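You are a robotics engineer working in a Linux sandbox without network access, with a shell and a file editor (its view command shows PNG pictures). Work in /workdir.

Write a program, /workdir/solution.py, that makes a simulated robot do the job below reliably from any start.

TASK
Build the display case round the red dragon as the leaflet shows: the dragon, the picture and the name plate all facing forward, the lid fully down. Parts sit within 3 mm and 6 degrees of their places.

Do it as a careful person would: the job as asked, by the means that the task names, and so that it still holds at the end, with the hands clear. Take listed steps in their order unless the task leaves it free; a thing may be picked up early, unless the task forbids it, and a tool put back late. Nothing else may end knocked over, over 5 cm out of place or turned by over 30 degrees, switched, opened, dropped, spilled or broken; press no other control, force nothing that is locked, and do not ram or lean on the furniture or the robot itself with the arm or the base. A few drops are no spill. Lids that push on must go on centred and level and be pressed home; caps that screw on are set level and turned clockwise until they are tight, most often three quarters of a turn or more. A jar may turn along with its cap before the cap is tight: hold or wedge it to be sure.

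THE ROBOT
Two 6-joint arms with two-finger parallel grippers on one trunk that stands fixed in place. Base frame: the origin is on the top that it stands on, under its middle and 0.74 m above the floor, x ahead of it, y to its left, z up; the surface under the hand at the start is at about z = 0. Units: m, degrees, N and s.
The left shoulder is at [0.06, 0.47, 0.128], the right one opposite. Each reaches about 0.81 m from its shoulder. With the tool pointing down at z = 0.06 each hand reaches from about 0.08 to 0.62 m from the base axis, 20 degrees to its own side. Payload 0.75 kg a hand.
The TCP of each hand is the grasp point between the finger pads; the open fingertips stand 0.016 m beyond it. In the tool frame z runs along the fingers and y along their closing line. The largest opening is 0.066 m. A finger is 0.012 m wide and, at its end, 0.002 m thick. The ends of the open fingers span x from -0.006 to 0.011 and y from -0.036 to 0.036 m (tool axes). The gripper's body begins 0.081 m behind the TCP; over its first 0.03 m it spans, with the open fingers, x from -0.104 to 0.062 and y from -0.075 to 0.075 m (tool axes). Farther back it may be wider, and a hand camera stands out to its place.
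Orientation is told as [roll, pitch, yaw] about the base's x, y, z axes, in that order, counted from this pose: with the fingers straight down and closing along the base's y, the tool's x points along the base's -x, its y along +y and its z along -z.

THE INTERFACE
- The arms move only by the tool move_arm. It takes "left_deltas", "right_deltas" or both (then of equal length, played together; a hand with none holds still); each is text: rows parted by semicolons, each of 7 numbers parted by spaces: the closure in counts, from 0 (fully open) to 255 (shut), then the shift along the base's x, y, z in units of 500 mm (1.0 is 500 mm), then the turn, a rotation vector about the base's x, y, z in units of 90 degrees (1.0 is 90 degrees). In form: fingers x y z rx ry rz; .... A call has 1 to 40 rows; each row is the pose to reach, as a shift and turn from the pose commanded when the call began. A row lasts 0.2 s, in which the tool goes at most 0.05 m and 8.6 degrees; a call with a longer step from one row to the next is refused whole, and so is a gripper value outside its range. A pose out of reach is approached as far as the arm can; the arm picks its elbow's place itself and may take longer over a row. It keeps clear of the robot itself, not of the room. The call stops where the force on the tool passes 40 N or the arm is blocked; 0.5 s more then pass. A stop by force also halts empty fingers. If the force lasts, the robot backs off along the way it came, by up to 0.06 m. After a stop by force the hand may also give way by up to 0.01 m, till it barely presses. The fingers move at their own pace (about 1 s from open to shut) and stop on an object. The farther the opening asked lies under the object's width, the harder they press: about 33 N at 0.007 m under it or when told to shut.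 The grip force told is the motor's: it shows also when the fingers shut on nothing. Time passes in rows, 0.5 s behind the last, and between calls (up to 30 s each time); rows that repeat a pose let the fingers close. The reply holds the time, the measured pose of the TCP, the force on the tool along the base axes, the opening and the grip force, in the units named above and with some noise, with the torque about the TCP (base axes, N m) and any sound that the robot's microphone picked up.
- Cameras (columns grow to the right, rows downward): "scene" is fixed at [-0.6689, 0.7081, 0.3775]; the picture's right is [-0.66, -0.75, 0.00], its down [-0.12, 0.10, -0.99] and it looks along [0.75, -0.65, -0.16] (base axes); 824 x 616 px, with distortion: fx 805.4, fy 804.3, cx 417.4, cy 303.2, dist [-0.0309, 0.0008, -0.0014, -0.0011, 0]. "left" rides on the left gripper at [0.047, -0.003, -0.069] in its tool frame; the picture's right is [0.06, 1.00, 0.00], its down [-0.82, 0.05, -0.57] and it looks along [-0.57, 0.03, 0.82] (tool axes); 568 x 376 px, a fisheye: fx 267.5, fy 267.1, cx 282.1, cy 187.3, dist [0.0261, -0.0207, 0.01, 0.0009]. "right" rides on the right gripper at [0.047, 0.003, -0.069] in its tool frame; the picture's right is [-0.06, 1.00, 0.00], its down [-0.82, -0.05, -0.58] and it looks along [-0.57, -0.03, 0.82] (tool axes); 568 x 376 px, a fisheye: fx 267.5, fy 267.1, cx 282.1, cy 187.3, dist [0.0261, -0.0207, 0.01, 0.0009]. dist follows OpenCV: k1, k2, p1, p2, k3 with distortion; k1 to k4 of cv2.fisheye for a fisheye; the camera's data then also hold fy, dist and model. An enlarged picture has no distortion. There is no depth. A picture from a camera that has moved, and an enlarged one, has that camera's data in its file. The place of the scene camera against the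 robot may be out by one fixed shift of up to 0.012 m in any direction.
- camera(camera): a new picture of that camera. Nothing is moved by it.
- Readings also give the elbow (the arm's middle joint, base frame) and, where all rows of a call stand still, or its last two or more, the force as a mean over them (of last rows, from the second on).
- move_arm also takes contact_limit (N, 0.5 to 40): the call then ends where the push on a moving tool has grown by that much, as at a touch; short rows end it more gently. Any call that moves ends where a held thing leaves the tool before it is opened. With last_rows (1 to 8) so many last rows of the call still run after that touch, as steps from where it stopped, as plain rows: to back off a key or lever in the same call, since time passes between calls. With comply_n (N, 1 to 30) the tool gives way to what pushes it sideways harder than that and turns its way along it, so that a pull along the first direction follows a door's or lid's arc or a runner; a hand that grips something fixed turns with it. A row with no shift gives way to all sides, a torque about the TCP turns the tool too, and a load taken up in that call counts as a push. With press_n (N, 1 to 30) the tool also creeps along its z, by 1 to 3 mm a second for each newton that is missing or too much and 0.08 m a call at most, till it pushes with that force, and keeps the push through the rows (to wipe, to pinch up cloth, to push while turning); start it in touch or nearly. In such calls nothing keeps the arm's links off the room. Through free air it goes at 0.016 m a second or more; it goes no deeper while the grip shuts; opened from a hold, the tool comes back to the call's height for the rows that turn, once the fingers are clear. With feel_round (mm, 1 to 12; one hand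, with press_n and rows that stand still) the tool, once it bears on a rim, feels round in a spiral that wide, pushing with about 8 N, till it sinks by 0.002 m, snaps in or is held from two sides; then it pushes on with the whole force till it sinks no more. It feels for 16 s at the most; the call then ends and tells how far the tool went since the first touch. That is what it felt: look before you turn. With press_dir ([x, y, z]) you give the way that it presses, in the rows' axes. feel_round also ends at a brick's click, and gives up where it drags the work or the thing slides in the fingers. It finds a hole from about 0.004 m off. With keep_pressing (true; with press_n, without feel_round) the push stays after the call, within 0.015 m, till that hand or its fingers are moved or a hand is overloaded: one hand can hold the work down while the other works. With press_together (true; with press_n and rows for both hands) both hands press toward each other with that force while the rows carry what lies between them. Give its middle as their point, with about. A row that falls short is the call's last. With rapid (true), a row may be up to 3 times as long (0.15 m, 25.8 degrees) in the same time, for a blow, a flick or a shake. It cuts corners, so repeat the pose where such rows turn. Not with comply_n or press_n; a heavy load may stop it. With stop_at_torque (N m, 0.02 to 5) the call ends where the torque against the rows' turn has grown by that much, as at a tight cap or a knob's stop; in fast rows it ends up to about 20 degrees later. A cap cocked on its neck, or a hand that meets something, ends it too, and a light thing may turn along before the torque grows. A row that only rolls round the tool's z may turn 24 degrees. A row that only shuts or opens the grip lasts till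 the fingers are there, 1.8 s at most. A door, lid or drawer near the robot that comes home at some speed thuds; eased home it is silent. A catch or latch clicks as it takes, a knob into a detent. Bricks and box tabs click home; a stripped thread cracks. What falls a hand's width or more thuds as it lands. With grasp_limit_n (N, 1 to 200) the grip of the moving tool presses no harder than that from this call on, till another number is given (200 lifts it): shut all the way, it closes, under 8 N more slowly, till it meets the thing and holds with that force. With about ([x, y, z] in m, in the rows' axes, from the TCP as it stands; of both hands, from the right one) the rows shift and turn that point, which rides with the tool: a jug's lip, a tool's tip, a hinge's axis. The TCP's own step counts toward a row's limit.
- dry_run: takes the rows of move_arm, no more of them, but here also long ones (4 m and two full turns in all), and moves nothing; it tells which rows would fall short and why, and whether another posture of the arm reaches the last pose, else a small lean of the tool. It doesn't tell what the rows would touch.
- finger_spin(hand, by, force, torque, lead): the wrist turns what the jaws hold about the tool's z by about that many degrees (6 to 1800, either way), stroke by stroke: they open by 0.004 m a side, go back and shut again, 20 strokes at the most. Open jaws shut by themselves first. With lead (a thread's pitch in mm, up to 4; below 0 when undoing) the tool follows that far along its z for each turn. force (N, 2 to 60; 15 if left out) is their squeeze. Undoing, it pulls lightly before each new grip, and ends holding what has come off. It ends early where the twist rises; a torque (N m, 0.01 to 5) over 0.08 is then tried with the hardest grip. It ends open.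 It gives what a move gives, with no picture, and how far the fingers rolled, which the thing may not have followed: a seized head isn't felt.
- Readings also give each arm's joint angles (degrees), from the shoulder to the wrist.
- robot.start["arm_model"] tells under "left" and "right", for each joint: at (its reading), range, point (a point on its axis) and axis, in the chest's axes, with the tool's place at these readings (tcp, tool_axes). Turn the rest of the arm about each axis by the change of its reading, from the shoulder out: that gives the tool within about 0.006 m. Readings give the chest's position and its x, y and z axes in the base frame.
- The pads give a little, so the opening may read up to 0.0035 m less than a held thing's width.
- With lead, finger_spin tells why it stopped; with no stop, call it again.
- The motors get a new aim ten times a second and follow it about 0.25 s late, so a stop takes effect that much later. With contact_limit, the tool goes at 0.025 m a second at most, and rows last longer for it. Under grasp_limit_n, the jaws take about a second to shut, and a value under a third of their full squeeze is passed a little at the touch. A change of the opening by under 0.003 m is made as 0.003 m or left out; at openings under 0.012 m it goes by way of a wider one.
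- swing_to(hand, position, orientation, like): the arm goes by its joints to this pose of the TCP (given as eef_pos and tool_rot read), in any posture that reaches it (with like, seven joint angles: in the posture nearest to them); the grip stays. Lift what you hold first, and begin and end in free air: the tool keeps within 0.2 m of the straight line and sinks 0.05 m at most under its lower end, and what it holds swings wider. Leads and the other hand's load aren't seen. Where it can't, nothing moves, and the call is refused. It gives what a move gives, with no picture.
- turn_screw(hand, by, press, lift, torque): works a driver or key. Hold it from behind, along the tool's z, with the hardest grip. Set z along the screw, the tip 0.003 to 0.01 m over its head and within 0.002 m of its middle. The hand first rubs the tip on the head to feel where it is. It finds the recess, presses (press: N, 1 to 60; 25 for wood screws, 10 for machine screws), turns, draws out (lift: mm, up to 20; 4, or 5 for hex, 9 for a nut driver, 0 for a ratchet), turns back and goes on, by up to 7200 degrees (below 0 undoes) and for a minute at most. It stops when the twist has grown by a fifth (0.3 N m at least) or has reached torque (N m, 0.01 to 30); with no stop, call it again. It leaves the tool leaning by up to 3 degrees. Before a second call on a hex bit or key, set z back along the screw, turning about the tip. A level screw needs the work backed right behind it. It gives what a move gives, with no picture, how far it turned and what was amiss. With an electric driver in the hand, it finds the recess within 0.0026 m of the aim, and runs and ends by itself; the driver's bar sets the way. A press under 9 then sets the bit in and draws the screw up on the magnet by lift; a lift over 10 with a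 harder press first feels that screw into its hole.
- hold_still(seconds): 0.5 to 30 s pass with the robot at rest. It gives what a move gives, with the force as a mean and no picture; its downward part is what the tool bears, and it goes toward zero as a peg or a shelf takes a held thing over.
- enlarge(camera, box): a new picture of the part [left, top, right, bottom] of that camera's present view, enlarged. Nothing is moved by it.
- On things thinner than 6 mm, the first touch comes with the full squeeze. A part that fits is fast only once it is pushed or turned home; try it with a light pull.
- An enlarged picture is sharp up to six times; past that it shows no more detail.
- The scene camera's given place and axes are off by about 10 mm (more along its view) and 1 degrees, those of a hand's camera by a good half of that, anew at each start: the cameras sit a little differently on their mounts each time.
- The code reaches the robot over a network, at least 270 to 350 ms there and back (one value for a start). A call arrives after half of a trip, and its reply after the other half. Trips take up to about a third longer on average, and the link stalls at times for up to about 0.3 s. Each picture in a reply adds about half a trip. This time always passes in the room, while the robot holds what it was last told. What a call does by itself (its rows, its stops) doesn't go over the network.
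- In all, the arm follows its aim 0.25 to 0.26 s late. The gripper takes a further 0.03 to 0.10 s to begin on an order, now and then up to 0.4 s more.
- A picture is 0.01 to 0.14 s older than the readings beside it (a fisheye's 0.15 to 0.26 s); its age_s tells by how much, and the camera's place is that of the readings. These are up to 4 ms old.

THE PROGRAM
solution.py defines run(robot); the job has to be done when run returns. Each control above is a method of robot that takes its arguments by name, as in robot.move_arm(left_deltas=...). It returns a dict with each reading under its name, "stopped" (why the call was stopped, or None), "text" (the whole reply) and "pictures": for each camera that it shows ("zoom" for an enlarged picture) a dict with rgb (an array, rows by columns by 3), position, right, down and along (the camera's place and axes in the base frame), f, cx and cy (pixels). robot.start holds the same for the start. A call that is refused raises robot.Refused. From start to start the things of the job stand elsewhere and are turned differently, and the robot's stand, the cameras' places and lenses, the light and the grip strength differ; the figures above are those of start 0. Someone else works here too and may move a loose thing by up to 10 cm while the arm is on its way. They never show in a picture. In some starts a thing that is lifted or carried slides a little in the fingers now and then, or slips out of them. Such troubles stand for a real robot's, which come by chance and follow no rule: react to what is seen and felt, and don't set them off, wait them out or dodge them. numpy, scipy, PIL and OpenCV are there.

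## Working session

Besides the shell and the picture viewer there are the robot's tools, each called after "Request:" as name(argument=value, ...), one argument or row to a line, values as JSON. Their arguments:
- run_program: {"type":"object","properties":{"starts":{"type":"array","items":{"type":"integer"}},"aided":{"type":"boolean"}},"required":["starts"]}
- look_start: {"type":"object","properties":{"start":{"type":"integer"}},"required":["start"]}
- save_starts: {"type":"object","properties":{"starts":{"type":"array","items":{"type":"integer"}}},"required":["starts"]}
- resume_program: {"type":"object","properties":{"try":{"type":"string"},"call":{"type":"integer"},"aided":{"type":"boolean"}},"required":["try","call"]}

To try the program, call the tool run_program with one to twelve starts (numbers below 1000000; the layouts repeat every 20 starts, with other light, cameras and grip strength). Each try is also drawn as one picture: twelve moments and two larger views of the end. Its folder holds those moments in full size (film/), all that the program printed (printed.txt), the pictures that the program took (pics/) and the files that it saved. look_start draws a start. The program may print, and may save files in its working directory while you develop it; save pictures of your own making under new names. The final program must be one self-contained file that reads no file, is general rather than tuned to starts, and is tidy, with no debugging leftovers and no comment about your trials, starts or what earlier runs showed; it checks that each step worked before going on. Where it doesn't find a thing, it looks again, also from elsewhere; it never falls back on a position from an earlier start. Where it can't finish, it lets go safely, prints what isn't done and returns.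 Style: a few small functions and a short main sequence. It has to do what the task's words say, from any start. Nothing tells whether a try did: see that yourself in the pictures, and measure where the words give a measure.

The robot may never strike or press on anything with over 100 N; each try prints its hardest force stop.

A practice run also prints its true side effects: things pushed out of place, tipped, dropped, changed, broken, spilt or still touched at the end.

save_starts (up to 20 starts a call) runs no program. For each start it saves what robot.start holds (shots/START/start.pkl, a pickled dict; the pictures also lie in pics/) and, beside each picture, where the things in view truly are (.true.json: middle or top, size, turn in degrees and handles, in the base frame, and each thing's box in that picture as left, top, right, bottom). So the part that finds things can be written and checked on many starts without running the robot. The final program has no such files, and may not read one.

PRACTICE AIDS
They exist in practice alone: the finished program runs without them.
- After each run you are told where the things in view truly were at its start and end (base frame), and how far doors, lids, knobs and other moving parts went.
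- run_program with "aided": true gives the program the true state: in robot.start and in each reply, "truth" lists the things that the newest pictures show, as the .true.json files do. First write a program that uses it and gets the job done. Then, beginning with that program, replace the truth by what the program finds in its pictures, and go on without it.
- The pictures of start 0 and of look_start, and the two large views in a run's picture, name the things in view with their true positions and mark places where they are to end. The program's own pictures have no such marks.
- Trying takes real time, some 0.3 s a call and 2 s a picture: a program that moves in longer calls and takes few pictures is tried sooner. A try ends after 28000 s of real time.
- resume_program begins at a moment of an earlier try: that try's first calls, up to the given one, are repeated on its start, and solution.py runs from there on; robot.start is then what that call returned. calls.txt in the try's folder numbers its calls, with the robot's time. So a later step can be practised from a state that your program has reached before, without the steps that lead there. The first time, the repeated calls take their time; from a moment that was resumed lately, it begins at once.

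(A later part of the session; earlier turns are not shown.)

View /tmp/a.png

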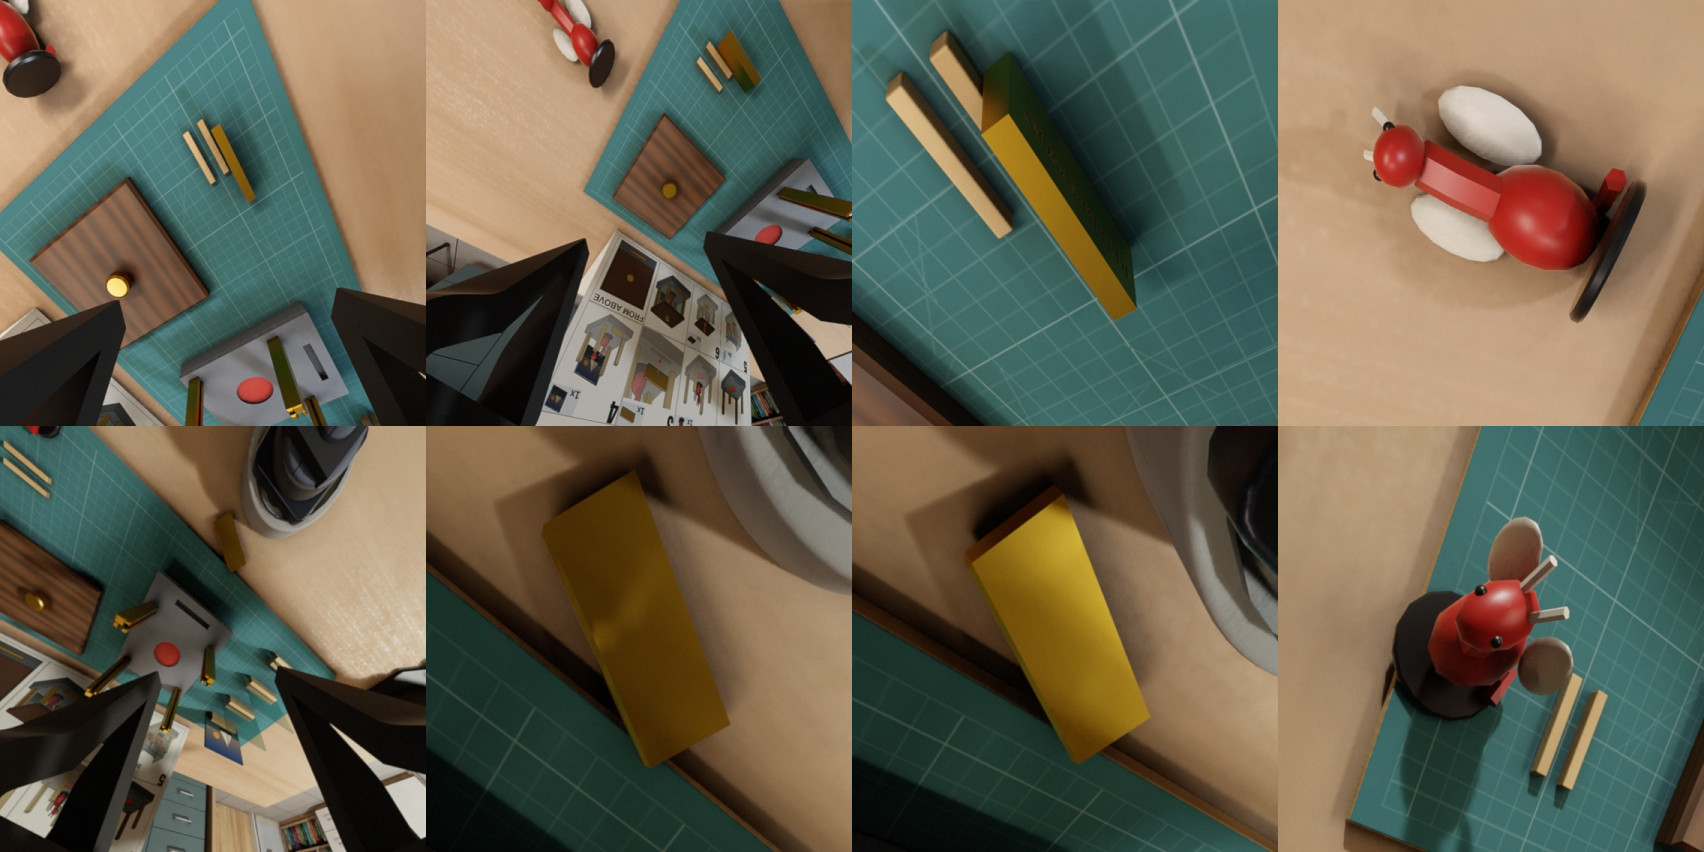

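Request:
run_program(
  starts=[0,1,2,3,4,6,7,8,9],
  aided=true,
)

```text
start 0: the program ran to its end; ended at 79 s after 48 calls; force stops 0; side effects: none; picture: runs/010_start0/film.png
truly, at the start (base frame, m): dragon figurine middle [0.143, -0.123, 0.049], turned -80.0 degrees; name plate middle [0.194, -0.317, 0.016], turned -109.0 degrees; backdrop panel middle [0.329, 0.18, 0.058], turned -90.0 degrees; acrylic pane middle [0.269, 0.18, 0.058], turned -90.0 degrees; acrylic pane middle [0.209, 0.18, 0.058], turned -90.0 degrees; acrylic pane middle [0.149, 0.18, 0.058], turned -90.0 degrees; case lid middle [0.295, -0.19, 0.025], turned -90.0 degrees; case plinth middle [0.236, -0.005, 0.073], turned -90.0 degrees; display case leaflet middle [0.5, -0.005, 0.133], turned -90.0 degrees; work board middle [0.24, -0.005, 0.016], turned -90.0 degrees
truly, at the end (base frame, m): dragon figurine middle [0.143, -0.123, 0.049], turned -80.0 degrees; name plate middle [0.194, -0.317, 0.016], turned -109.0 degrees; backdrop panel middle [0.329, 0.18, 0.058], turned -90.0 degrees; acrylic pane middle [0.269, 0.18, 0.058], turned -90.0 degrees; acrylic pane middle [0.209, 0.18, 0.058], turned -90.0 degrees; acrylic pane middle [0.149, 0.18, 0.058], turned -90.0 degrees; case lid middle [0.295, -0.19, 0.025], turned -90.0 degrees; case plinth middle [0.236, -0.005, 0.073], turned -90.0 degrees; work board middle [0.24, -0.005, 0.016], turned -90.0 degrees; display case leaflet middle [0.5, -0.005, 0.133], turned -90.0 degrees; drying capsule middle [0.125, -0.23, -0.288], turned -90.0 degrees
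11111111111111 [[2.0, -2.0, 0.0], [-2.0, 9.0, 0.0]]

start 1: the program ran to its end; ended at 74 s after 48 calls; force stops 0; side effects: none; picture: runs/010_start1/film.png
truly, at the start (base frame, m): dragon figurine middle [0.202, -0.053, 0.049], turned -61.0 degrees; name plate middle [0.127, 0.058, 0.008], turned 63.0 degrees; backdrop panel middle [0.379, 0.28, 0.058], turned -90.0 degrees; acrylic pane middle [0.319, 0.28, 0.058], turned -90.0 degrees; acrylic pane middle [0.259, 0.28, 0.058], turned -90.0 degrees; acrylic pane middle [0.199, 0.28, 0.058], turned -90.0 degrees; case lid middle [0.345, -0.09, 0.025], turned -90.0 degrees; case plinth middle [0.286, 0.095, 0.073], turned -90.0 degrees; work board middle [0.29, 0.095, 0.016], turned -90.0 degrees; display case leaflet middle [0.557, 0.113, 0.133], turned -91.0 degrees
truly, at the end (base frame, m): dragon figurine middle [0.247, -0.025, 0.049], turned -64.0 degrees; name plate middle [0.127, 0.058, 0.008], turned 63.0 degrees; backdrop panel middle [0.379, 0.28, 0.058], turned -90.0 degrees; acrylic pane middle [0.319, 0.28, 0.058], turned -90.0 degrees; acrylic pane middle [0.259, 0.28, 0.058], turned -90.0 degrees; acrylic pane middle [0.199, 0.28, 0.058], turned -90.0 degrees; case lid middle [0.345, -0.09, 0.025], turned -90.0 degrees; case plinth middle [0.286, 0.095, 0.073], turned -90.0 degrees; work board middle [0.29, 0.095, 0.016], turned -90.0 degrees; display case leaflet middle [0.557, 0.113, 0.133], turned -91.0 degrees
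11111111111111 [[-3.0, -2.0, 0.0], [-9.0, 7.0, 0.0]]

start 2: the program ran to its end; ended at 75 s after 48 calls; force stops 0; side effects: none; picture: runs/010_start2/film.png
truly, at the start (base frame, m): dragon figurine middle [0.081, -0.193, 0.045], turned 50.0 degrees; name plate middle [0.181, -0.238, 0.02], turned -5.0 degrees; backdrop panel middle [0.329, 0.13, 0.058], turned -90.0 degrees; acrylic pane middle [0.269, 0.13, 0.058], turned -90.0 degrees; acrylic pane middle [0.209, 0.13, 0.058], turned -90.0 degrees; acrylic pane middle [0.149, 0.13, 0.058], turned -90.0 degrees; case lid middle [0.295, -0.24, 0.025], turned -90.0 degrees; display case leaflet middle [0.504, -0.042, 0.133], turned -89.0 degrees; case plinth middle [0.236, -0.055, 0.073], turned -90.0 degrees; work board middle [0.24, -0.055, 0.016], turned -90.0 degrees
truly, at the end (base frame, m): dragon figurine middle [0.081, -0.193, 0.045], turned 50.0 degrees; name plate middle [0.181, -0.238, 0.02], turned -5.0 degrees; backdrop panel middle [0.329, 0.13, 0.058], turned -90.0 degrees; acrylic pane middle [0.269, 0.13, 0.058], turned -90.0 degrees; acrylic pane middle [0.209, 0.13, 0.058], turned -90.0 degrees; acrylic pane middle [0.149, 0.13, 0.058], turned -90.0 degrees; case lid middle [0.295, -0.24, 0.025], turned -90.0 degrees; case plinth middle [0.236, -0.055, 0.073], turned -90.0 degrees; work board middle [0.24, -0.055, 0.016], turned -90.0 degrees; display case leaflet middle [0.504, -0.042, 0.133], turned -89.0 degrees
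11111111111111 [[2.0, -2.0, 0.0], [-0.0, 3.0, 0.0]]

start 3: the program ran to its end; ended at 74 s after 48 calls; force stops 0; side effects: none; picture: runs/010_start3/film.png
truly, at the start (base frame, m): dragon figurine middle [0.203, -0.027, 0.049], turned 2.0 degrees; name plate middle [0.254, -0.161, 0.02], turned -117.0 degrees; backdrop panel middle [0.429, 0.18, 0.058], turned -90.0 degrees; acrylic pane middle [0.369, 0.18, 0.058], turned -90.0 degrees; acrylic pane middle [0.309, 0.18, 0.058], turned -90.0 degrees; acrylic pane middle [0.249, 0.18, 0.058], turned -90.0 degrees; case lid middle [0.395, -0.19, 0.025], turned -90.0 degrees; case plinth middle [0.336, -0.005, 0.073], turned -90.0 degrees; work board middle [0.34, -0.005, 0.016], turned -90.0 degrees; display case leaflet middle [0.6, -0.005, 0.133], turned -90.0 degrees
truly, at the end (base frame, m): dragon figurine middle [0.203, -0.027, 0.049], turned 2.0 degrees; name plate middle [0.254, -0.161, 0.02], turned -117.0 degrees; backdrop panel middle [0.429, 0.18, 0.058], turned -90.0 degrees; acrylic pane middle [0.369, 0.18, 0.058], turned -90.0 degrees; acrylic pane middle [0.309, 0.18, 0.058], turned -90.0 degrees; acrylic pane middle [0.249, 0.18, 0.058], turned -90.0 degrees; case lid middle [0.395, -0.19, 0.025], turned -90.0 degrees; case plinth middle [0.336, -0.005, 0.073], turned -90.0 degrees; work board middle [0.34, -0.005, 0.016], turned -90.0 degrees; display case leaflet middle [0.6, -0.005, 0.133], turned -90.0 degrees
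11111111111111 [[2.0, 7.0, 0.0], [-4.0, 2.0, 0.0]]

start 4: the program ran to its end; ended at 77 s after 48 calls; force stops 0; side effects: none; picture: runs/010_start4/film.png
truly, at the start (base frame, m): dragon figurine middle [0.208, -0.172, 0.049], turned 117.0 degrees; name plate middle [0.258, -0.205, 0.02], turned -81.0 degrees; backdrop panel middle [0.429, 0.13, 0.058], turned -90.0 degrees; acrylic pane middle [0.369, 0.13, 0.058], turned -90.0 degrees; acrylic pane middle [0.309, 0.13, 0.058], turned -90.0 degrees; acrylic pane middle [0.249, 0.13, 0.058], turned -90.0 degrees; case lid middle [0.381, -0.267, 0.025], turned -171.0 degrees; case plinth middle [0.336, -0.055, 0.073], turned -90.0 degrees; work board middle [0.34, -0.055, 0.016], turned -90.0 degrees; display case leaflet middle [0.6, -0.058, 0.133], turned -90.0 degrees
truly, at the end (base frame, m): dragon figurine middle [0.208, -0.172, 0.049], turned 117.0 degrees; name plate middle [0.258, -0.205, 0.02], turned -81.0 degrees; backdrop panel middle [0.429, 0.13, 0.058], turned -90.0 degrees; acrylic pane middle [0.369, 0.13, 0.058], turned -90.0 degrees; acrylic pane middle [0.309, 0.13, 0.058], turned -90.0 degrees; acrylic pane middle [0.249, 0.13, 0.058], turned -90.0 degrees; case lid middle [0.381, -0.267, 0.025], turned -171.0 degrees; case plinth middle [0.336, -0.055, 0.073], turned -90.0 degrees; work board middle [0.34, -0.055, 0.016], turned -90.0 degrees; display case leaflet middle [0.6, -0.058, 0.133], turned -90.0 degrees
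11111111111111 [[6.0, 4.0, 0.0], [-6.0, 1.0, 0.0]]

start 6: the program ran to its end; ended at 78 s after 48 calls; force stops 0; side effects: none; picture: runs/010_start6/film.png
truly, at the start (base frame, m): dragon figurine middle [0.077, -0.108, 0.044], turned -108.0 degrees; name plate middle [0.133, -0.176, 0.02], turned -66.0 degrees; backdrop panel middle [0.329, 0.23, 0.058], turned -90.0 degrees; acrylic pane middle [0.269, 0.23, 0.058], turned -90.0 degrees; acrylic pane middle [0.209, 0.23, 0.058], turned -90.0 degrees; acrylic pane middle [0.149, 0.23, 0.058], turned -90.0 degrees; case lid middle [0.259, -0.153, 0.025], turned -99.0 degrees; display case leaflet middle [0.505, 0.026, 0.133], turned -90.0 degrees; case plinth middle [0.236, 0.045, 0.073], turned -90.0 degrees; work board middle [0.24, 0.045, 0.016], turned -90.0 degrees
truly, at the end (base frame, m): dragon figurine middle [0.077, -0.108, 0.044], turned -108.0 degrees; name plate middle [0.133, -0.176, 0.02], turned -66.0 degrees; backdrop panel middle [0.329, 0.23, 0.058], turned -90.0 degrees; acrylic pane middle [0.269, 0.23, 0.058], turned -90.0 degrees; acrylic pane middle [0.209, 0.23, 0.058], turned -90.0 degrees; acrylic pane middle [0.149, 0.23, 0.058], turned -90.0 degrees; case lid middle [0.259, -0.153, 0.025], turned -99.0 degrees; case plinth middle [0.236, 0.045, 0.073], turned -90.0 degrees; work board middle [0.24, 0.045, 0.016], turned -90.0 degrees; display case leaflet middle [0.505, 0.026, 0.133], turned -90.0 degrees
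11111111111111 [[2.0, -3.0, 0.0], [-2.0, -3.0, 0.0]]

start 7: the program ran to its end; ended at 82 s after 48 calls; force stops 0; side effects: none; picture: runs/010_start7/film.png
truly, at the start (base frame, m): dragon figurine middle [0.167, -0.288, 0.049], turned -11.0 degrees; name plate middle [0.218, -0.201, 0.02], turned -174.0 degrees; backdrop panel middle [0.379, 0.08, 0.058], turned -90.0 degrees; acrylic pane middle [0.319, 0.08, 0.058], turned -90.0 degrees; acrylic pane middle [0.259, 0.08, 0.058], turned -90.0 degrees; acrylic pane middle [0.199, 0.08, 0.058], turned -90.0 degrees; case lid middle [0.366, -0.327, 0.025], turned -168.0 degrees; case plinth middle [0.286, -0.105, 0.073], turned -90.0 degrees; work board middle [0.29, -0.105, 0.016], turned -90.0 degrees; display case leaflet middle [0.556, -0.116, 0.133], turned -91.0 degrees
truly, at the end (base frame, m): dragon figurine middle [0.167, -0.288, 0.049], turned -11.0 degrees; name plate middle [0.218, -0.201, 0.02], turned -174.0 degrees; backdrop panel middle [0.379, 0.08, 0.058], turned -90.0 degrees; acrylic pane middle [0.319, 0.08, 0.058], turned -90.0 degrees; acrylic pane middle [0.259, 0.08, 0.058], turned -90.0 degrees; acrylic pane middle [0.199, 0.08, 0.058], turned -90.0 degrees; case lid middle [0.366, -0.327, 0.025], turned -168.0 degrees; case plinth middle [0.286, -0.105, 0.073], turned -90.0 degrees; work board middle [0.29, -0.105, 0.016], turned -90.0 degrees; display case leaflet middle [0.556, -0.116, 0.133], turned -91.0 degrees
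11111111111111 [[-4.0, 3.0, 0.0], [7.0, -10.0, 0.0]]

start 8: the program ran to its end; ended at 41 s after 26 calls; force stops 0; side effects: none; picture: runs/010_start8/film.png
truly, at the start (base frame, m): dragon figurine middle [0.207, 0.026, 0.049], turned 119.0 degrees; name plate middle [0.201, -0.093, 0.02], turned 144.0 degrees; backdrop panel middle [0.429, 0.18, 0.058], turned -90.0 degrees; acrylic pane middle [0.369, 0.18, 0.058], turned -90.0 degrees; acrylic pane middle [0.309, 0.18, 0.058], turned -90.0 degrees; acrylic pane middle [0.249, 0.18, 0.058], turned -90.0 degrees; case lid middle [0.411, -0.184, 0.025], turned -77.0 degrees; case plinth middle [0.336, -0.005, 0.073], turned -90.0 degrees; work board middle [0.34, -0.005, 0.016], turned -90.0 degrees; display case leaflet middle [0.6, -0.005, 0.133], turned -90.0 degrees
truly, at the end (base frame, m): dragon figurine middle [0.207, 0.026, 0.049], turned 119.0 degrees; name plate middle [0.201, -0.093, 0.02], turned 144.0 degrees; backdrop panel middle [0.429, 0.18, 0.058], turned -90.0 degrees; acrylic pane middle [0.369, 0.18, 0.058], turned -90.0 degrees; acrylic pane middle [0.309, 0.18, 0.058], turned -90.0 degrees; acrylic pane middle [0.249, 0.18, 0.058], turned -90.0 degrees; case lid middle [0.411, -0.184, 0.025], turned -77.0 degrees; case plinth middle [0.336, -0.005, 0.073], turned -90.0 degrees; work board middle [0.34, -0.005, 0.016], turned -90.0 degrees; display case leaflet middle [0.6, -0.005, 0.133], turned -90.0 degrees
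FAILED the right arm has no free way
111111 [[4.0, 0.0, 0.0], [-3.0, -3.0, 0.0]]

start 9: the program ran to its end; ended at 76 s after 48 calls; force stops 0; side effects: none; picture: runs/010_start9/film.png
truly, at the start (base frame, m): dragon figurine middle [0.12, -0.228, 0.049], turned 39.0 degrees; name plate middle [0.29, -0.315, 0.008], turned -155.0 degrees; backdrop panel middle [0.329, 0.18, 0.058], turned -90.0 degrees; acrylic pane middle [0.269, 0.18, 0.058], turned -90.0 degrees; acrylic pane middle [0.209, 0.18, 0.058], turned -90.0 degrees; acrylic pane middle [0.149, 0.18, 0.058], turned -90.0 degrees; case lid middle [0.278, -0.172, 0.025], turned 71.0 degrees; display case leaflet middle [0.495, 0.005, 0.133], turned -89.0 degrees; case plinth middle [0.236, -0.005, 0.073], turned -90.0 degrees; work board middle [0.24, -0.005, 0.016], turned -90.0 degrees
truly, at the end (base frame, m): dragon figurine middle [0.12, -0.228, 0.049], turned 39.0 degrees; name plate middle [0.29, -0.315, 0.008], turned -155.0 degrees; backdrop panel middle [0.329, 0.18, 0.058], turned -90.0 degrees; acrylic pane middle [0.269, 0.18, 0.058], turned -90.0 degrees; acrylic pane middle [0.209, 0.18, 0.058], turned -90.0 degrees; acrylic pane middle [0.149, 0.18, 0.058], turned -90.0 degrees; case lid middle [0.278, -0.172, 0.025], turned 71.0 degrees; case plinth middle [0.236, -0.005, 0.073], turned -90.0 degrees; work board middle [0.24, -0.005, 0.016], turned -90.0 degrees; display case leaflet middle [0.495, 0.005, 0.133], turned -89.0 degrees
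11111111111111 [[7.0, 4.0, 0.0], [3.0, -3.0, 0.0]]
```

Request:
run_program(
  starts=[10,12,13,14,15,16,17,18,19],
  aided=true,
)

```text
start 10: the program ran to its end; ended at 74 s after 48 calls; force stops 0; side effects: none; picture: runs/011_start10/film.png
truly, at the start (base frame, m): dragon figurine middle [0.233, -0.068, 0.049], turned -117.0 degrees; name plate middle [0.423, -0.232, 0.02], turned 170.0 degrees; backdrop panel middle [0.429, 0.23, 0.058], turned -90.0 degrees; acrylic pane middle [0.369, 0.23, 0.058], turned -90.0 degrees; acrylic pane middle [0.309, 0.23, 0.058], turned -90.0 degrees; acrylic pane middle [0.249, 0.23, 0.058], turned -90.0 degrees; case lid middle [0.403, -0.123, 0.025], turned -13.0 degrees; case plinth middle [0.336, 0.045, 0.073], turned -90.0 degrees; work board middle [0.34, 0.045, 0.016], turned -90.0 degrees; display case leaflet middle [0.6, 0.045, 0.133], turned -90.0 degrees
truly, at the end (base frame, m): dragon figurine middle [0.233, -0.068, 0.049], turned -117.0 degrees; name plate middle [0.423, -0.232, 0.02], turned 170.0 degrees; backdrop panel middle [0.429, 0.23, 0.058], turned -90.0 degrees; acrylic pane middle [0.369, 0.23, 0.058], turned -90.0 degrees; acrylic pane middle [0.309, 0.23, 0.058], turned -90.0 degrees; acrylic pane middle [0.249, 0.23, 0.058], turned -90.0 degrees; case lid middle [0.403, -0.123, 0.025], turned -13.0 degrees; case plinth middle [0.336, 0.045, 0.073], turned -90.0 degrees; work board middle [0.34, 0.045, 0.016], turned -90.0 degrees; display case leaflet middle [0.6, 0.045, 0.133], turned -90.0 degrees
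11111111111111 [[-1.0, 3.0, 0.0], [12.0, -9.0, 0.0]]

start 12: the program ran to its end; ended at 76 s after 48 calls; force stops 0; side effects: none; picture: runs/011_start12/film.png
truly, at the start (base frame, m): dragon figurine middle [0.154, -0.16, 0.049], turned 48.0 degrees; name plate middle [0.242, -0.152, 0.02], turned -56.0 degrees; backdrop panel middle [0.379, 0.23, 0.058], turned -90.0 degrees; acrylic pane middle [0.319, 0.23, 0.058], turned -90.0 degrees; acrylic pane middle [0.259, 0.23, 0.058], turned -90.0 degrees; acrylic pane middle [0.199, 0.23, 0.058], turned -90.0 degrees; case lid middle [0.342, -0.18, 0.025], turned 97.0 degrees; case plinth middle [0.286, 0.045, 0.073], turned -90.0 degrees; work board middle [0.29, 0.045, 0.016], turned -90.0 degrees; display case leaflet middle [0.554, 0.092, 0.133], turned -90.0 degrees
truly, at the end (base frame, m): dragon figurine middle [0.154, -0.16, 0.049], turned 48.0 degrees; name plate middle [0.242, -0.152, 0.02], turned -56.0 degrees; backdrop panel middle [0.379, 0.23, 0.058], turned -90.0 degrees; acrylic pane middle [0.319, 0.23, 0.058], turned -90.0 degrees; acrylic pane middle [0.259, 0.23, 0.058], turned -90.0 degrees; acrylic pane middle [0.199, 0.23, 0.058], turned -90.0 degrees; case lid middle [0.342, -0.18, 0.025], turned 97.0 degrees; case plinth middle [0.286, 0.045, 0.073], turned -90.0 degrees; work board middle [0.29, 0.045, 0.016], turned -90.0 degrees; display case leaflet middle [0.554, 0.092, 0.133], turned -90.0 degrees
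11111111111111 [[-6.0, -1.0, 0.0], [3.0, 0.0, 0.0]]

start 13: the program ran to its end; ended at 77 s after 48 calls; force stops 0; side effects: none; picture: runs/011_start13/film.png
truly, at the start (base frame, m): dragon figurine middle [0.119, -0.12, 0.049], turned 177.0 degrees; name plate middle [0.319, -0.27, 0.02], turned -156.0 degrees; backdrop panel middle [0.329, 0.18, 0.058], turned -90.0 degrees; acrylic pane middle [0.269, 0.18, 0.058], turned -90.0 degrees; acrylic pane middle [0.209, 0.18, 0.058], turned -90.0 degrees; acrylic pane middle [0.149, 0.18, 0.058], turned -90.0 degrees; case lid middle [0.311, -0.155, 0.025], turned -179.0 degrees; case plinth middle [0.236, -0.005, 0.073], turned -90.0 degrees; display case leaflet middle [0.501, 0.038, 0.133], turned -91.0 degrees; work board middle [0.24, -0.005, 0.016], turned -90.0 degrees
truly, at the end (base frame, m): dragon figurine middle [0.119, -0.12, 0.049], turned 177.0 degrees; name plate middle [0.319, -0.27, 0.02], turned -156.0 degrees; backdrop panel middle [0.329, 0.18, 0.058], turned -90.0 degrees; acrylic pane middle [0.269, 0.18, 0.058], turned -90.0 degrees; acrylic pane middle [0.209, 0.18, 0.058], turned -90.0 degrees; acrylic pane middle [0.149, 0.18, 0.058], turned -90.0 degrees; case lid middle [0.311, -0.155, 0.025], turned -179.0 degrees; case plinth middle [0.236, -0.005, 0.073], turned -90.0 degrees; work board middle [0.24, -0.005, 0.016], turned -90.0 degrees; display case leaflet middle [0.501, 0.038, 0.133], turned -91.0 degrees
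11111111111111 [[2.0, -3.0, 0.0], [-3.0, 1.0, 0.0]]

start 14: the program ran to its end; ended at 70 s after 48 calls; force stops 0; side effects: none; picture: runs/011_start14/film.png
truly, at the start (base frame, m): dragon figurine middle [0.328, -0.284, 0.049], turned -107.0 degrees; name plate middle [0.134, -0.223, 0.02], turned -150.0 degrees; backdrop panel middle [0.329, 0.18, 0.058], turned -90.0 degrees; acrylic pane middle [0.269, 0.18, 0.058], turned -90.0 degrees; acrylic pane middle [0.209, 0.18, 0.058], turned -90.0 degrees; acrylic pane middle [0.149, 0.18, 0.058], turned -90.0 degrees; case lid middle [0.271, -0.165, 0.025], turned 88.0 degrees; display case leaflet middle [0.505, 0.043, 0.133], turned -89.0 degrees; case plinth middle [0.236, -0.005, 0.073], turned -90.0 degrees; work board middle [0.24, -0.005, 0.016], turned -90.0 degrees
truly, at the end (base frame, m): dragon figurine middle [0.328, -0.284, 0.049], turned -107.0 degrees; name plate middle [0.134, -0.223, 0.02], turned -150.0 degrees; backdrop panel middle [0.329, 0.18, 0.058], turned -90.0 degrees; acrylic pane middle [0.269, 0.18, 0.058], turned -90.0 degrees; acrylic pane middle [0.209, 0.18, 0.058], turned -90.0 degrees; acrylic pane middle [0.149, 0.18, 0.058], turned -90.0 degrees; case lid middle [0.271, -0.165, 0.025], turned 88.0 degrees; case plinth middle [0.236, -0.005, 0.073], turned -90.0 degrees; display case leaflet middle [0.505, 0.043, 0.133], turned -89.0 degrees; work board middle [0.24, -0.005, 0.016], turned -90.0 degrees
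11111111111111 [[-0.0, 0.0, 0.0], [7.0, 7.0, 0.0]]

start 15: the program ran to its end; ended at 77 s after 48 calls; force stops 0; side effects: none; picture: runs/011_start15/film.png
truly, at the start (base frame, m): dragon figurine middle [0.167, 0.057, 0.049], turned -84.0 degrees; name plate middle [0.16, -0.097, 0.02], turned 178.0 degrees; backdrop panel middle [0.379, 0.28, 0.058], turned -90.0 degrees; acrylic pane middle [0.319, 0.28, 0.058], turned -90.0 degrees; acrylic pane middle [0.259, 0.28, 0.058], turned -90.0 degrees; acrylic pane middle [0.199, 0.28, 0.058], turned -90.0 degrees; case lid middle [0.33, -0.07, 0.025], turned -82.0 degrees; case plinth middle [0.286, 0.095, 0.073], turned -90.0 degrees; work board middle [0.29, 0.095, 0.016], turned -90.0 degrees; display case leaflet middle [0.552, 0.069, 0.133], turned -91.0 degrees
truly, at the end (base frame, m): dragon figurine middle [0.167, 0.057, 0.049], turned -84.0 degrees; name plate middle [0.16, -0.097, 0.02], turned 178.0 degrees; backdrop panel middle [0.379, 0.28, 0.058], turned -90.0 degrees; acrylic pane middle [0.319, 0.28, 0.058], turned -90.0 degrees; acrylic pane middle [0.259, 0.28, 0.058], turned -90.0 degrees; acrylic pane middle [0.199, 0.28, 0.058], turned -90.0 degrees; case lid middle [0.33, -0.07, 0.025], turned -82.0 degrees; case plinth middle [0.286, 0.095, 0.073], turned -90.0 degrees; work board middle [0.29, 0.095, 0.016], turned -90.0 degrees; display case leaflet middle [0.552, 0.069, 0.133], turned -91.0 degrees
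11111111111111 [[6.0, -1.0, 0.0], [-4.0, -9.0, 0.0]]

start 16: the program ran to its end; ended at 74 s after 48 calls; force stops 0; side effects: none; picture: runs/011_start16/film.png
truly, at the start (base frame, m): dragon figurine middle [0.169, -0.182, 0.049], turned 173.0 degrees; name plate middle [0.142, -0.092, 0.018], turned 158.0 degrees; backdrop panel middle [0.379, 0.23, 0.058], turned -90.0 degrees; acrylic pane middle [0.319, 0.23, 0.058], turned -90.0 degrees; acrylic pane middle [0.259, 0.23, 0.058], turned -90.0 degrees; acrylic pane middle [0.199, 0.23, 0.058], turned -90.0 degrees; case lid middle [0.35, -0.168, 0.025], turned -80.0 degrees; case plinth middle [0.286, 0.045, 0.073], turned -90.0 degrees; work board middle [0.29, 0.045, 0.016], turned -90.0 degrees; display case leaflet middle [0.553, -0.006, 0.133], turned -90.0 degrees
truly, at the end (base frame, m): dragon figurine middle [0.169, -0.182, 0.049], turned 173.0 degrees; name plate middle [0.142, -0.092, 0.018], turned 158.0 degrees; backdrop panel middle [0.379, 0.23, 0.058], turned -90.0 degrees; acrylic pane middle [0.319, 0.23, 0.058], turned -90.0 degrees; acrylic pane middle [0.259, 0.23, 0.058], turned -90.0 degrees; acrylic pane middle [0.199, 0.23, 0.058], turned -90.0 degrees; case lid middle [0.35, -0.168, 0.025], turned -80.0 degrees; case plinth middle [0.286, 0.045, 0.073], turned -90.0 degrees; work board middle [0.29, 0.045, 0.016], turned -90.0 degrees; display case leaflet middle [0.553, -0.006, 0.133], turned -90.0 degrees
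11111111111111 [[8.0, 4.0, 0.0], [3.0, -3.0, 0.0]]

start 17: the program ran to its end; ended at 82 s after 48 calls; force stops 0; side effects: none; picture: runs/011_start17/film.png
truly, at the start (base frame, m): dragon figurine middle [0.103, -0.027, 0.049], turned -83.0 degrees; name plate middle [0.114, 0.115, 0.02], turned -143.0 degrees; backdrop panel middle [0.329, 0.23, 0.058], turned -90.0 degrees; acrylic pane middle [0.269, 0.23, 0.058], turned -90.0 degrees; acrylic pane middle [0.209, 0.23, 0.058], turned -90.0 degrees; acrylic pane middle [0.149, 0.23, 0.058], turned -90.0 degrees; case lid middle [0.264, -0.099, 0.025], turned 0.0 degrees; display case leaflet middle [0.499, 0.062, 0.133], turned -88.0 degrees; case plinth middle [0.236, 0.045, 0.073], turned -90.0 degrees; work board middle [0.24, 0.045, 0.016], turned -90.0 degrees
truly, at the end (base frame, m): dragon figurine middle [0.103, -0.027, 0.049], turned -83.0 degrees; name plate middle [0.114, 0.115, 0.02], turned -143.0 degrees; backdrop panel middle [0.329, 0.23, 0.058], turned -90.0 degrees; acrylic pane middle [0.269, 0.23, 0.058], turned -90.0 degrees; acrylic pane middle [0.209, 0.23, 0.058], turned -90.0 degrees; acrylic pane middle [0.149, 0.23, 0.058], turned -90.0 degrees; case lid middle [0.264, -0.099, 0.025], turned 0.0 degrees; case plinth middle [0.236, 0.045, 0.073], turned -90.0 degrees; work board middle [0.24, 0.045, 0.016], turned -90.0 degrees; display case leaflet middle [0.499, 0.062, 0.133], turned -88.0 degrees
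11111111111111 [[-2.0, -5.0, 0.0], [-6.0, 10.0, 0.0]]

start 18: the program ran to its end; ended at 75 s after 48 calls; force stops 0; side effects: none; picture: runs/011_start18/film.png
truly, at the start (base frame, m): dragon figurine middle [0.145, -0.146, 0.049], turned 178.0 degrees; name plate middle [0.116, -0.076, 0.02], turned -38.0 degrees; backdrop panel middle [0.329, 0.18, 0.058], turned -90.0 degrees; acrylic pane middle [0.269, 0.18, 0.058], turned -90.0 degrees; acrylic pane middle [0.209, 0.18, 0.058], turned -90.0 degrees; acrylic pane middle [0.149, 0.18, 0.058], turned -90.0 degrees; case lid middle [0.315, -0.211, 0.025], turned 77.0 degrees; case plinth middle [0.236, -0.005, 0.073], turned -90.0 degrees; display case leaflet middle [0.5, -0.005, 0.133], turned -90.0 degrees; work board middle [0.24, -0.005, 0.016], turned -90.0 degrees
truly, at the end (base frame, m): dragon figurine middle [0.145, -0.146, 0.049], turned 178.0 degrees; name plate middle [0.116, -0.076, 0.02], turned -38.0 degrees; backdrop panel middle [0.329, 0.18, 0.058], turned -90.0 degrees; acrylic pane middle [0.269, 0.18, 0.058], turned -90.0 degrees; acrylic pane middle [0.209, 0.18, 0.058], turned -90.0 degrees; acrylic pane middle [0.149, 0.18, 0.058], turned -90.0 degrees; case lid middle [0.315, -0.211, 0.025], turned 77.0 degrees; case plinth middle [0.236, -0.005, 0.073], turned -90.0 degrees; work board middle [0.24, -0.005, 0.016], turned -90.0 degrees; display case leaflet middle [0.5, -0.005, 0.133], turned -90.0 degrees
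11111111111111 [[-3.0, 1.0, 0.0], [-2.0, 8.0, 0.0]]

start 19: the program ran to its end; ended at 74 s after 48 calls; force stops 0; side effects: none; picture: runs/011_start19/film.png
truly, at the start (base frame, m): dragon figurine middle [0.27, -0.266, 0.045], turned 81.0 degrees; name plate middle [0.166, -0.166, 0.02], turned -122.0 degrees; backdrop panel middle [0.379, 0.23, 0.058], turned -90.0 degrees; acrylic pane middle [0.319, 0.23, 0.058], turned -90.0 degrees; acrylic pane middle [0.259, 0.23, 0.058], turned -90.0 degrees; acrylic pane middle [0.199, 0.23, 0.058], turned -90.0 degrees; case lid middle [0.366, -0.111, 0.025], turned -178.0 degrees; case plinth middle [0.286, 0.045, 0.073], turned -90.0 degrees; work board middle [0.29, 0.045, 0.016], turned -90.0 degrees; display case leaflet middle [0.55, 0.045, 0.133], turned -90.0 degrees
truly, at the end (base frame, m): dragon figurine middle [0.27, -0.266, 0.045], turned 81.0 degrees; name plate middle [0.166, -0.166, 0.02], turned -122.0 degrees; backdrop panel middle [0.379, 0.23, 0.058], turned -90.0 degrees; acrylic pane middle [0.319, 0.23, 0.058], turned -90.0 degrees; acrylic pane middle [0.259, 0.23, 0.058], turned -90.0 degrees; acrylic pane middle [0.199, 0.23, 0.058], turned -90.0 degrees; case lid middle [0.366, -0.111, 0.025], turned -178.0 degrees; case plinth middle [0.286, 0.045, 0.073], turned -90.0 degrees; work board middle [0.29, 0.045, 0.016], turned -90.0 degrees; display case leaflet middle [0.55, 0.045, 0.133], turned -90.0 degrees
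11111111111111 [[-4.0, 2.0, 0.0], [1.0, 8.0, 0.0]]
```

```bash
df -h /workdir | tail -1; du -sh /workdir/runs; cd /workdir; grep -H . runs/01[01]_*/printed.txt | sed 's/runs.//; s/.printed.txt//'
```

```text
/dev/vda        252G  2.5G   79G   4% /
1.1G	/workdir/runs
010_start0:11111111111111 [[2.0, -2.0, 0.0], [-2.0, 9.0, 0.0]]
010_start1:11111111111111 [[-3.0, -2.0, 0.0], [-9.0, 7.0, 0.0]]
010_start2:11111111111111 [[2.0, -2.0, 0.0], [-0.0, 3.0, 0.0]]
010_start3:11111111111111 [[2.0, 7.0, 0.0], [-4.0, 2.0, 0.0]]
010_start4:11111111111111 [[6.0, 4.0, 0.0], [-6.0, 1.0, 0.0]]
010_start6:11111111111111 [[2.0, -3.0, 0.0], [-2.0, -3.0, 0.0]]
010_start7:11111111111111 [[-4.0, 3.0, 0.0], [7.0, -10.0, 0.0]]
010_start8:FAILED the right arm has no free way
010_start8:111111 [[4.0, 0.0, 0.0], [-3.0, -3.0, 0.0]]
010_start9:11111111111111 [[7.0, 4.0, 0.0], [3.0, -3.0, 0.0]]
011_start10:11111111111111 [[-1.0, 3.0, 0.0], [12.0, -9.0, 0.0]]
011_start12:11111111111111 [[-6.0, -1.0, 0.0], [3.0, 0.0, 0.0]]
011_start13:11111111111111 [[2.0, -3.0, 0.0], [-3.0, 1.0, 0.0]]
011_start14:11111111111111 [[-0.0, 0.0, 0.0], [7.0, 7.0, 0.0]]
011_start15:11111111111111 [[6.0, -1.0, 0.0], [-4.0, -9.0, 0.0]]
011_start16:11111111111111 [[8.0, 4.0, 0.0], [3.0, -3.0, 0.0]]
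011_start17:11111111111111 [[-2.0, -5.0, 0.0], [-6.0, 10.0, 0.0]]
011_start18:11111111111111 [[-3.0, 1.0, 0.0], [-2.0, 8.0, 0.0]]
011_start19:11111111111111 [[-4.0, 2.0, 0.0], [1.0, 8.0, 0.0]]
```

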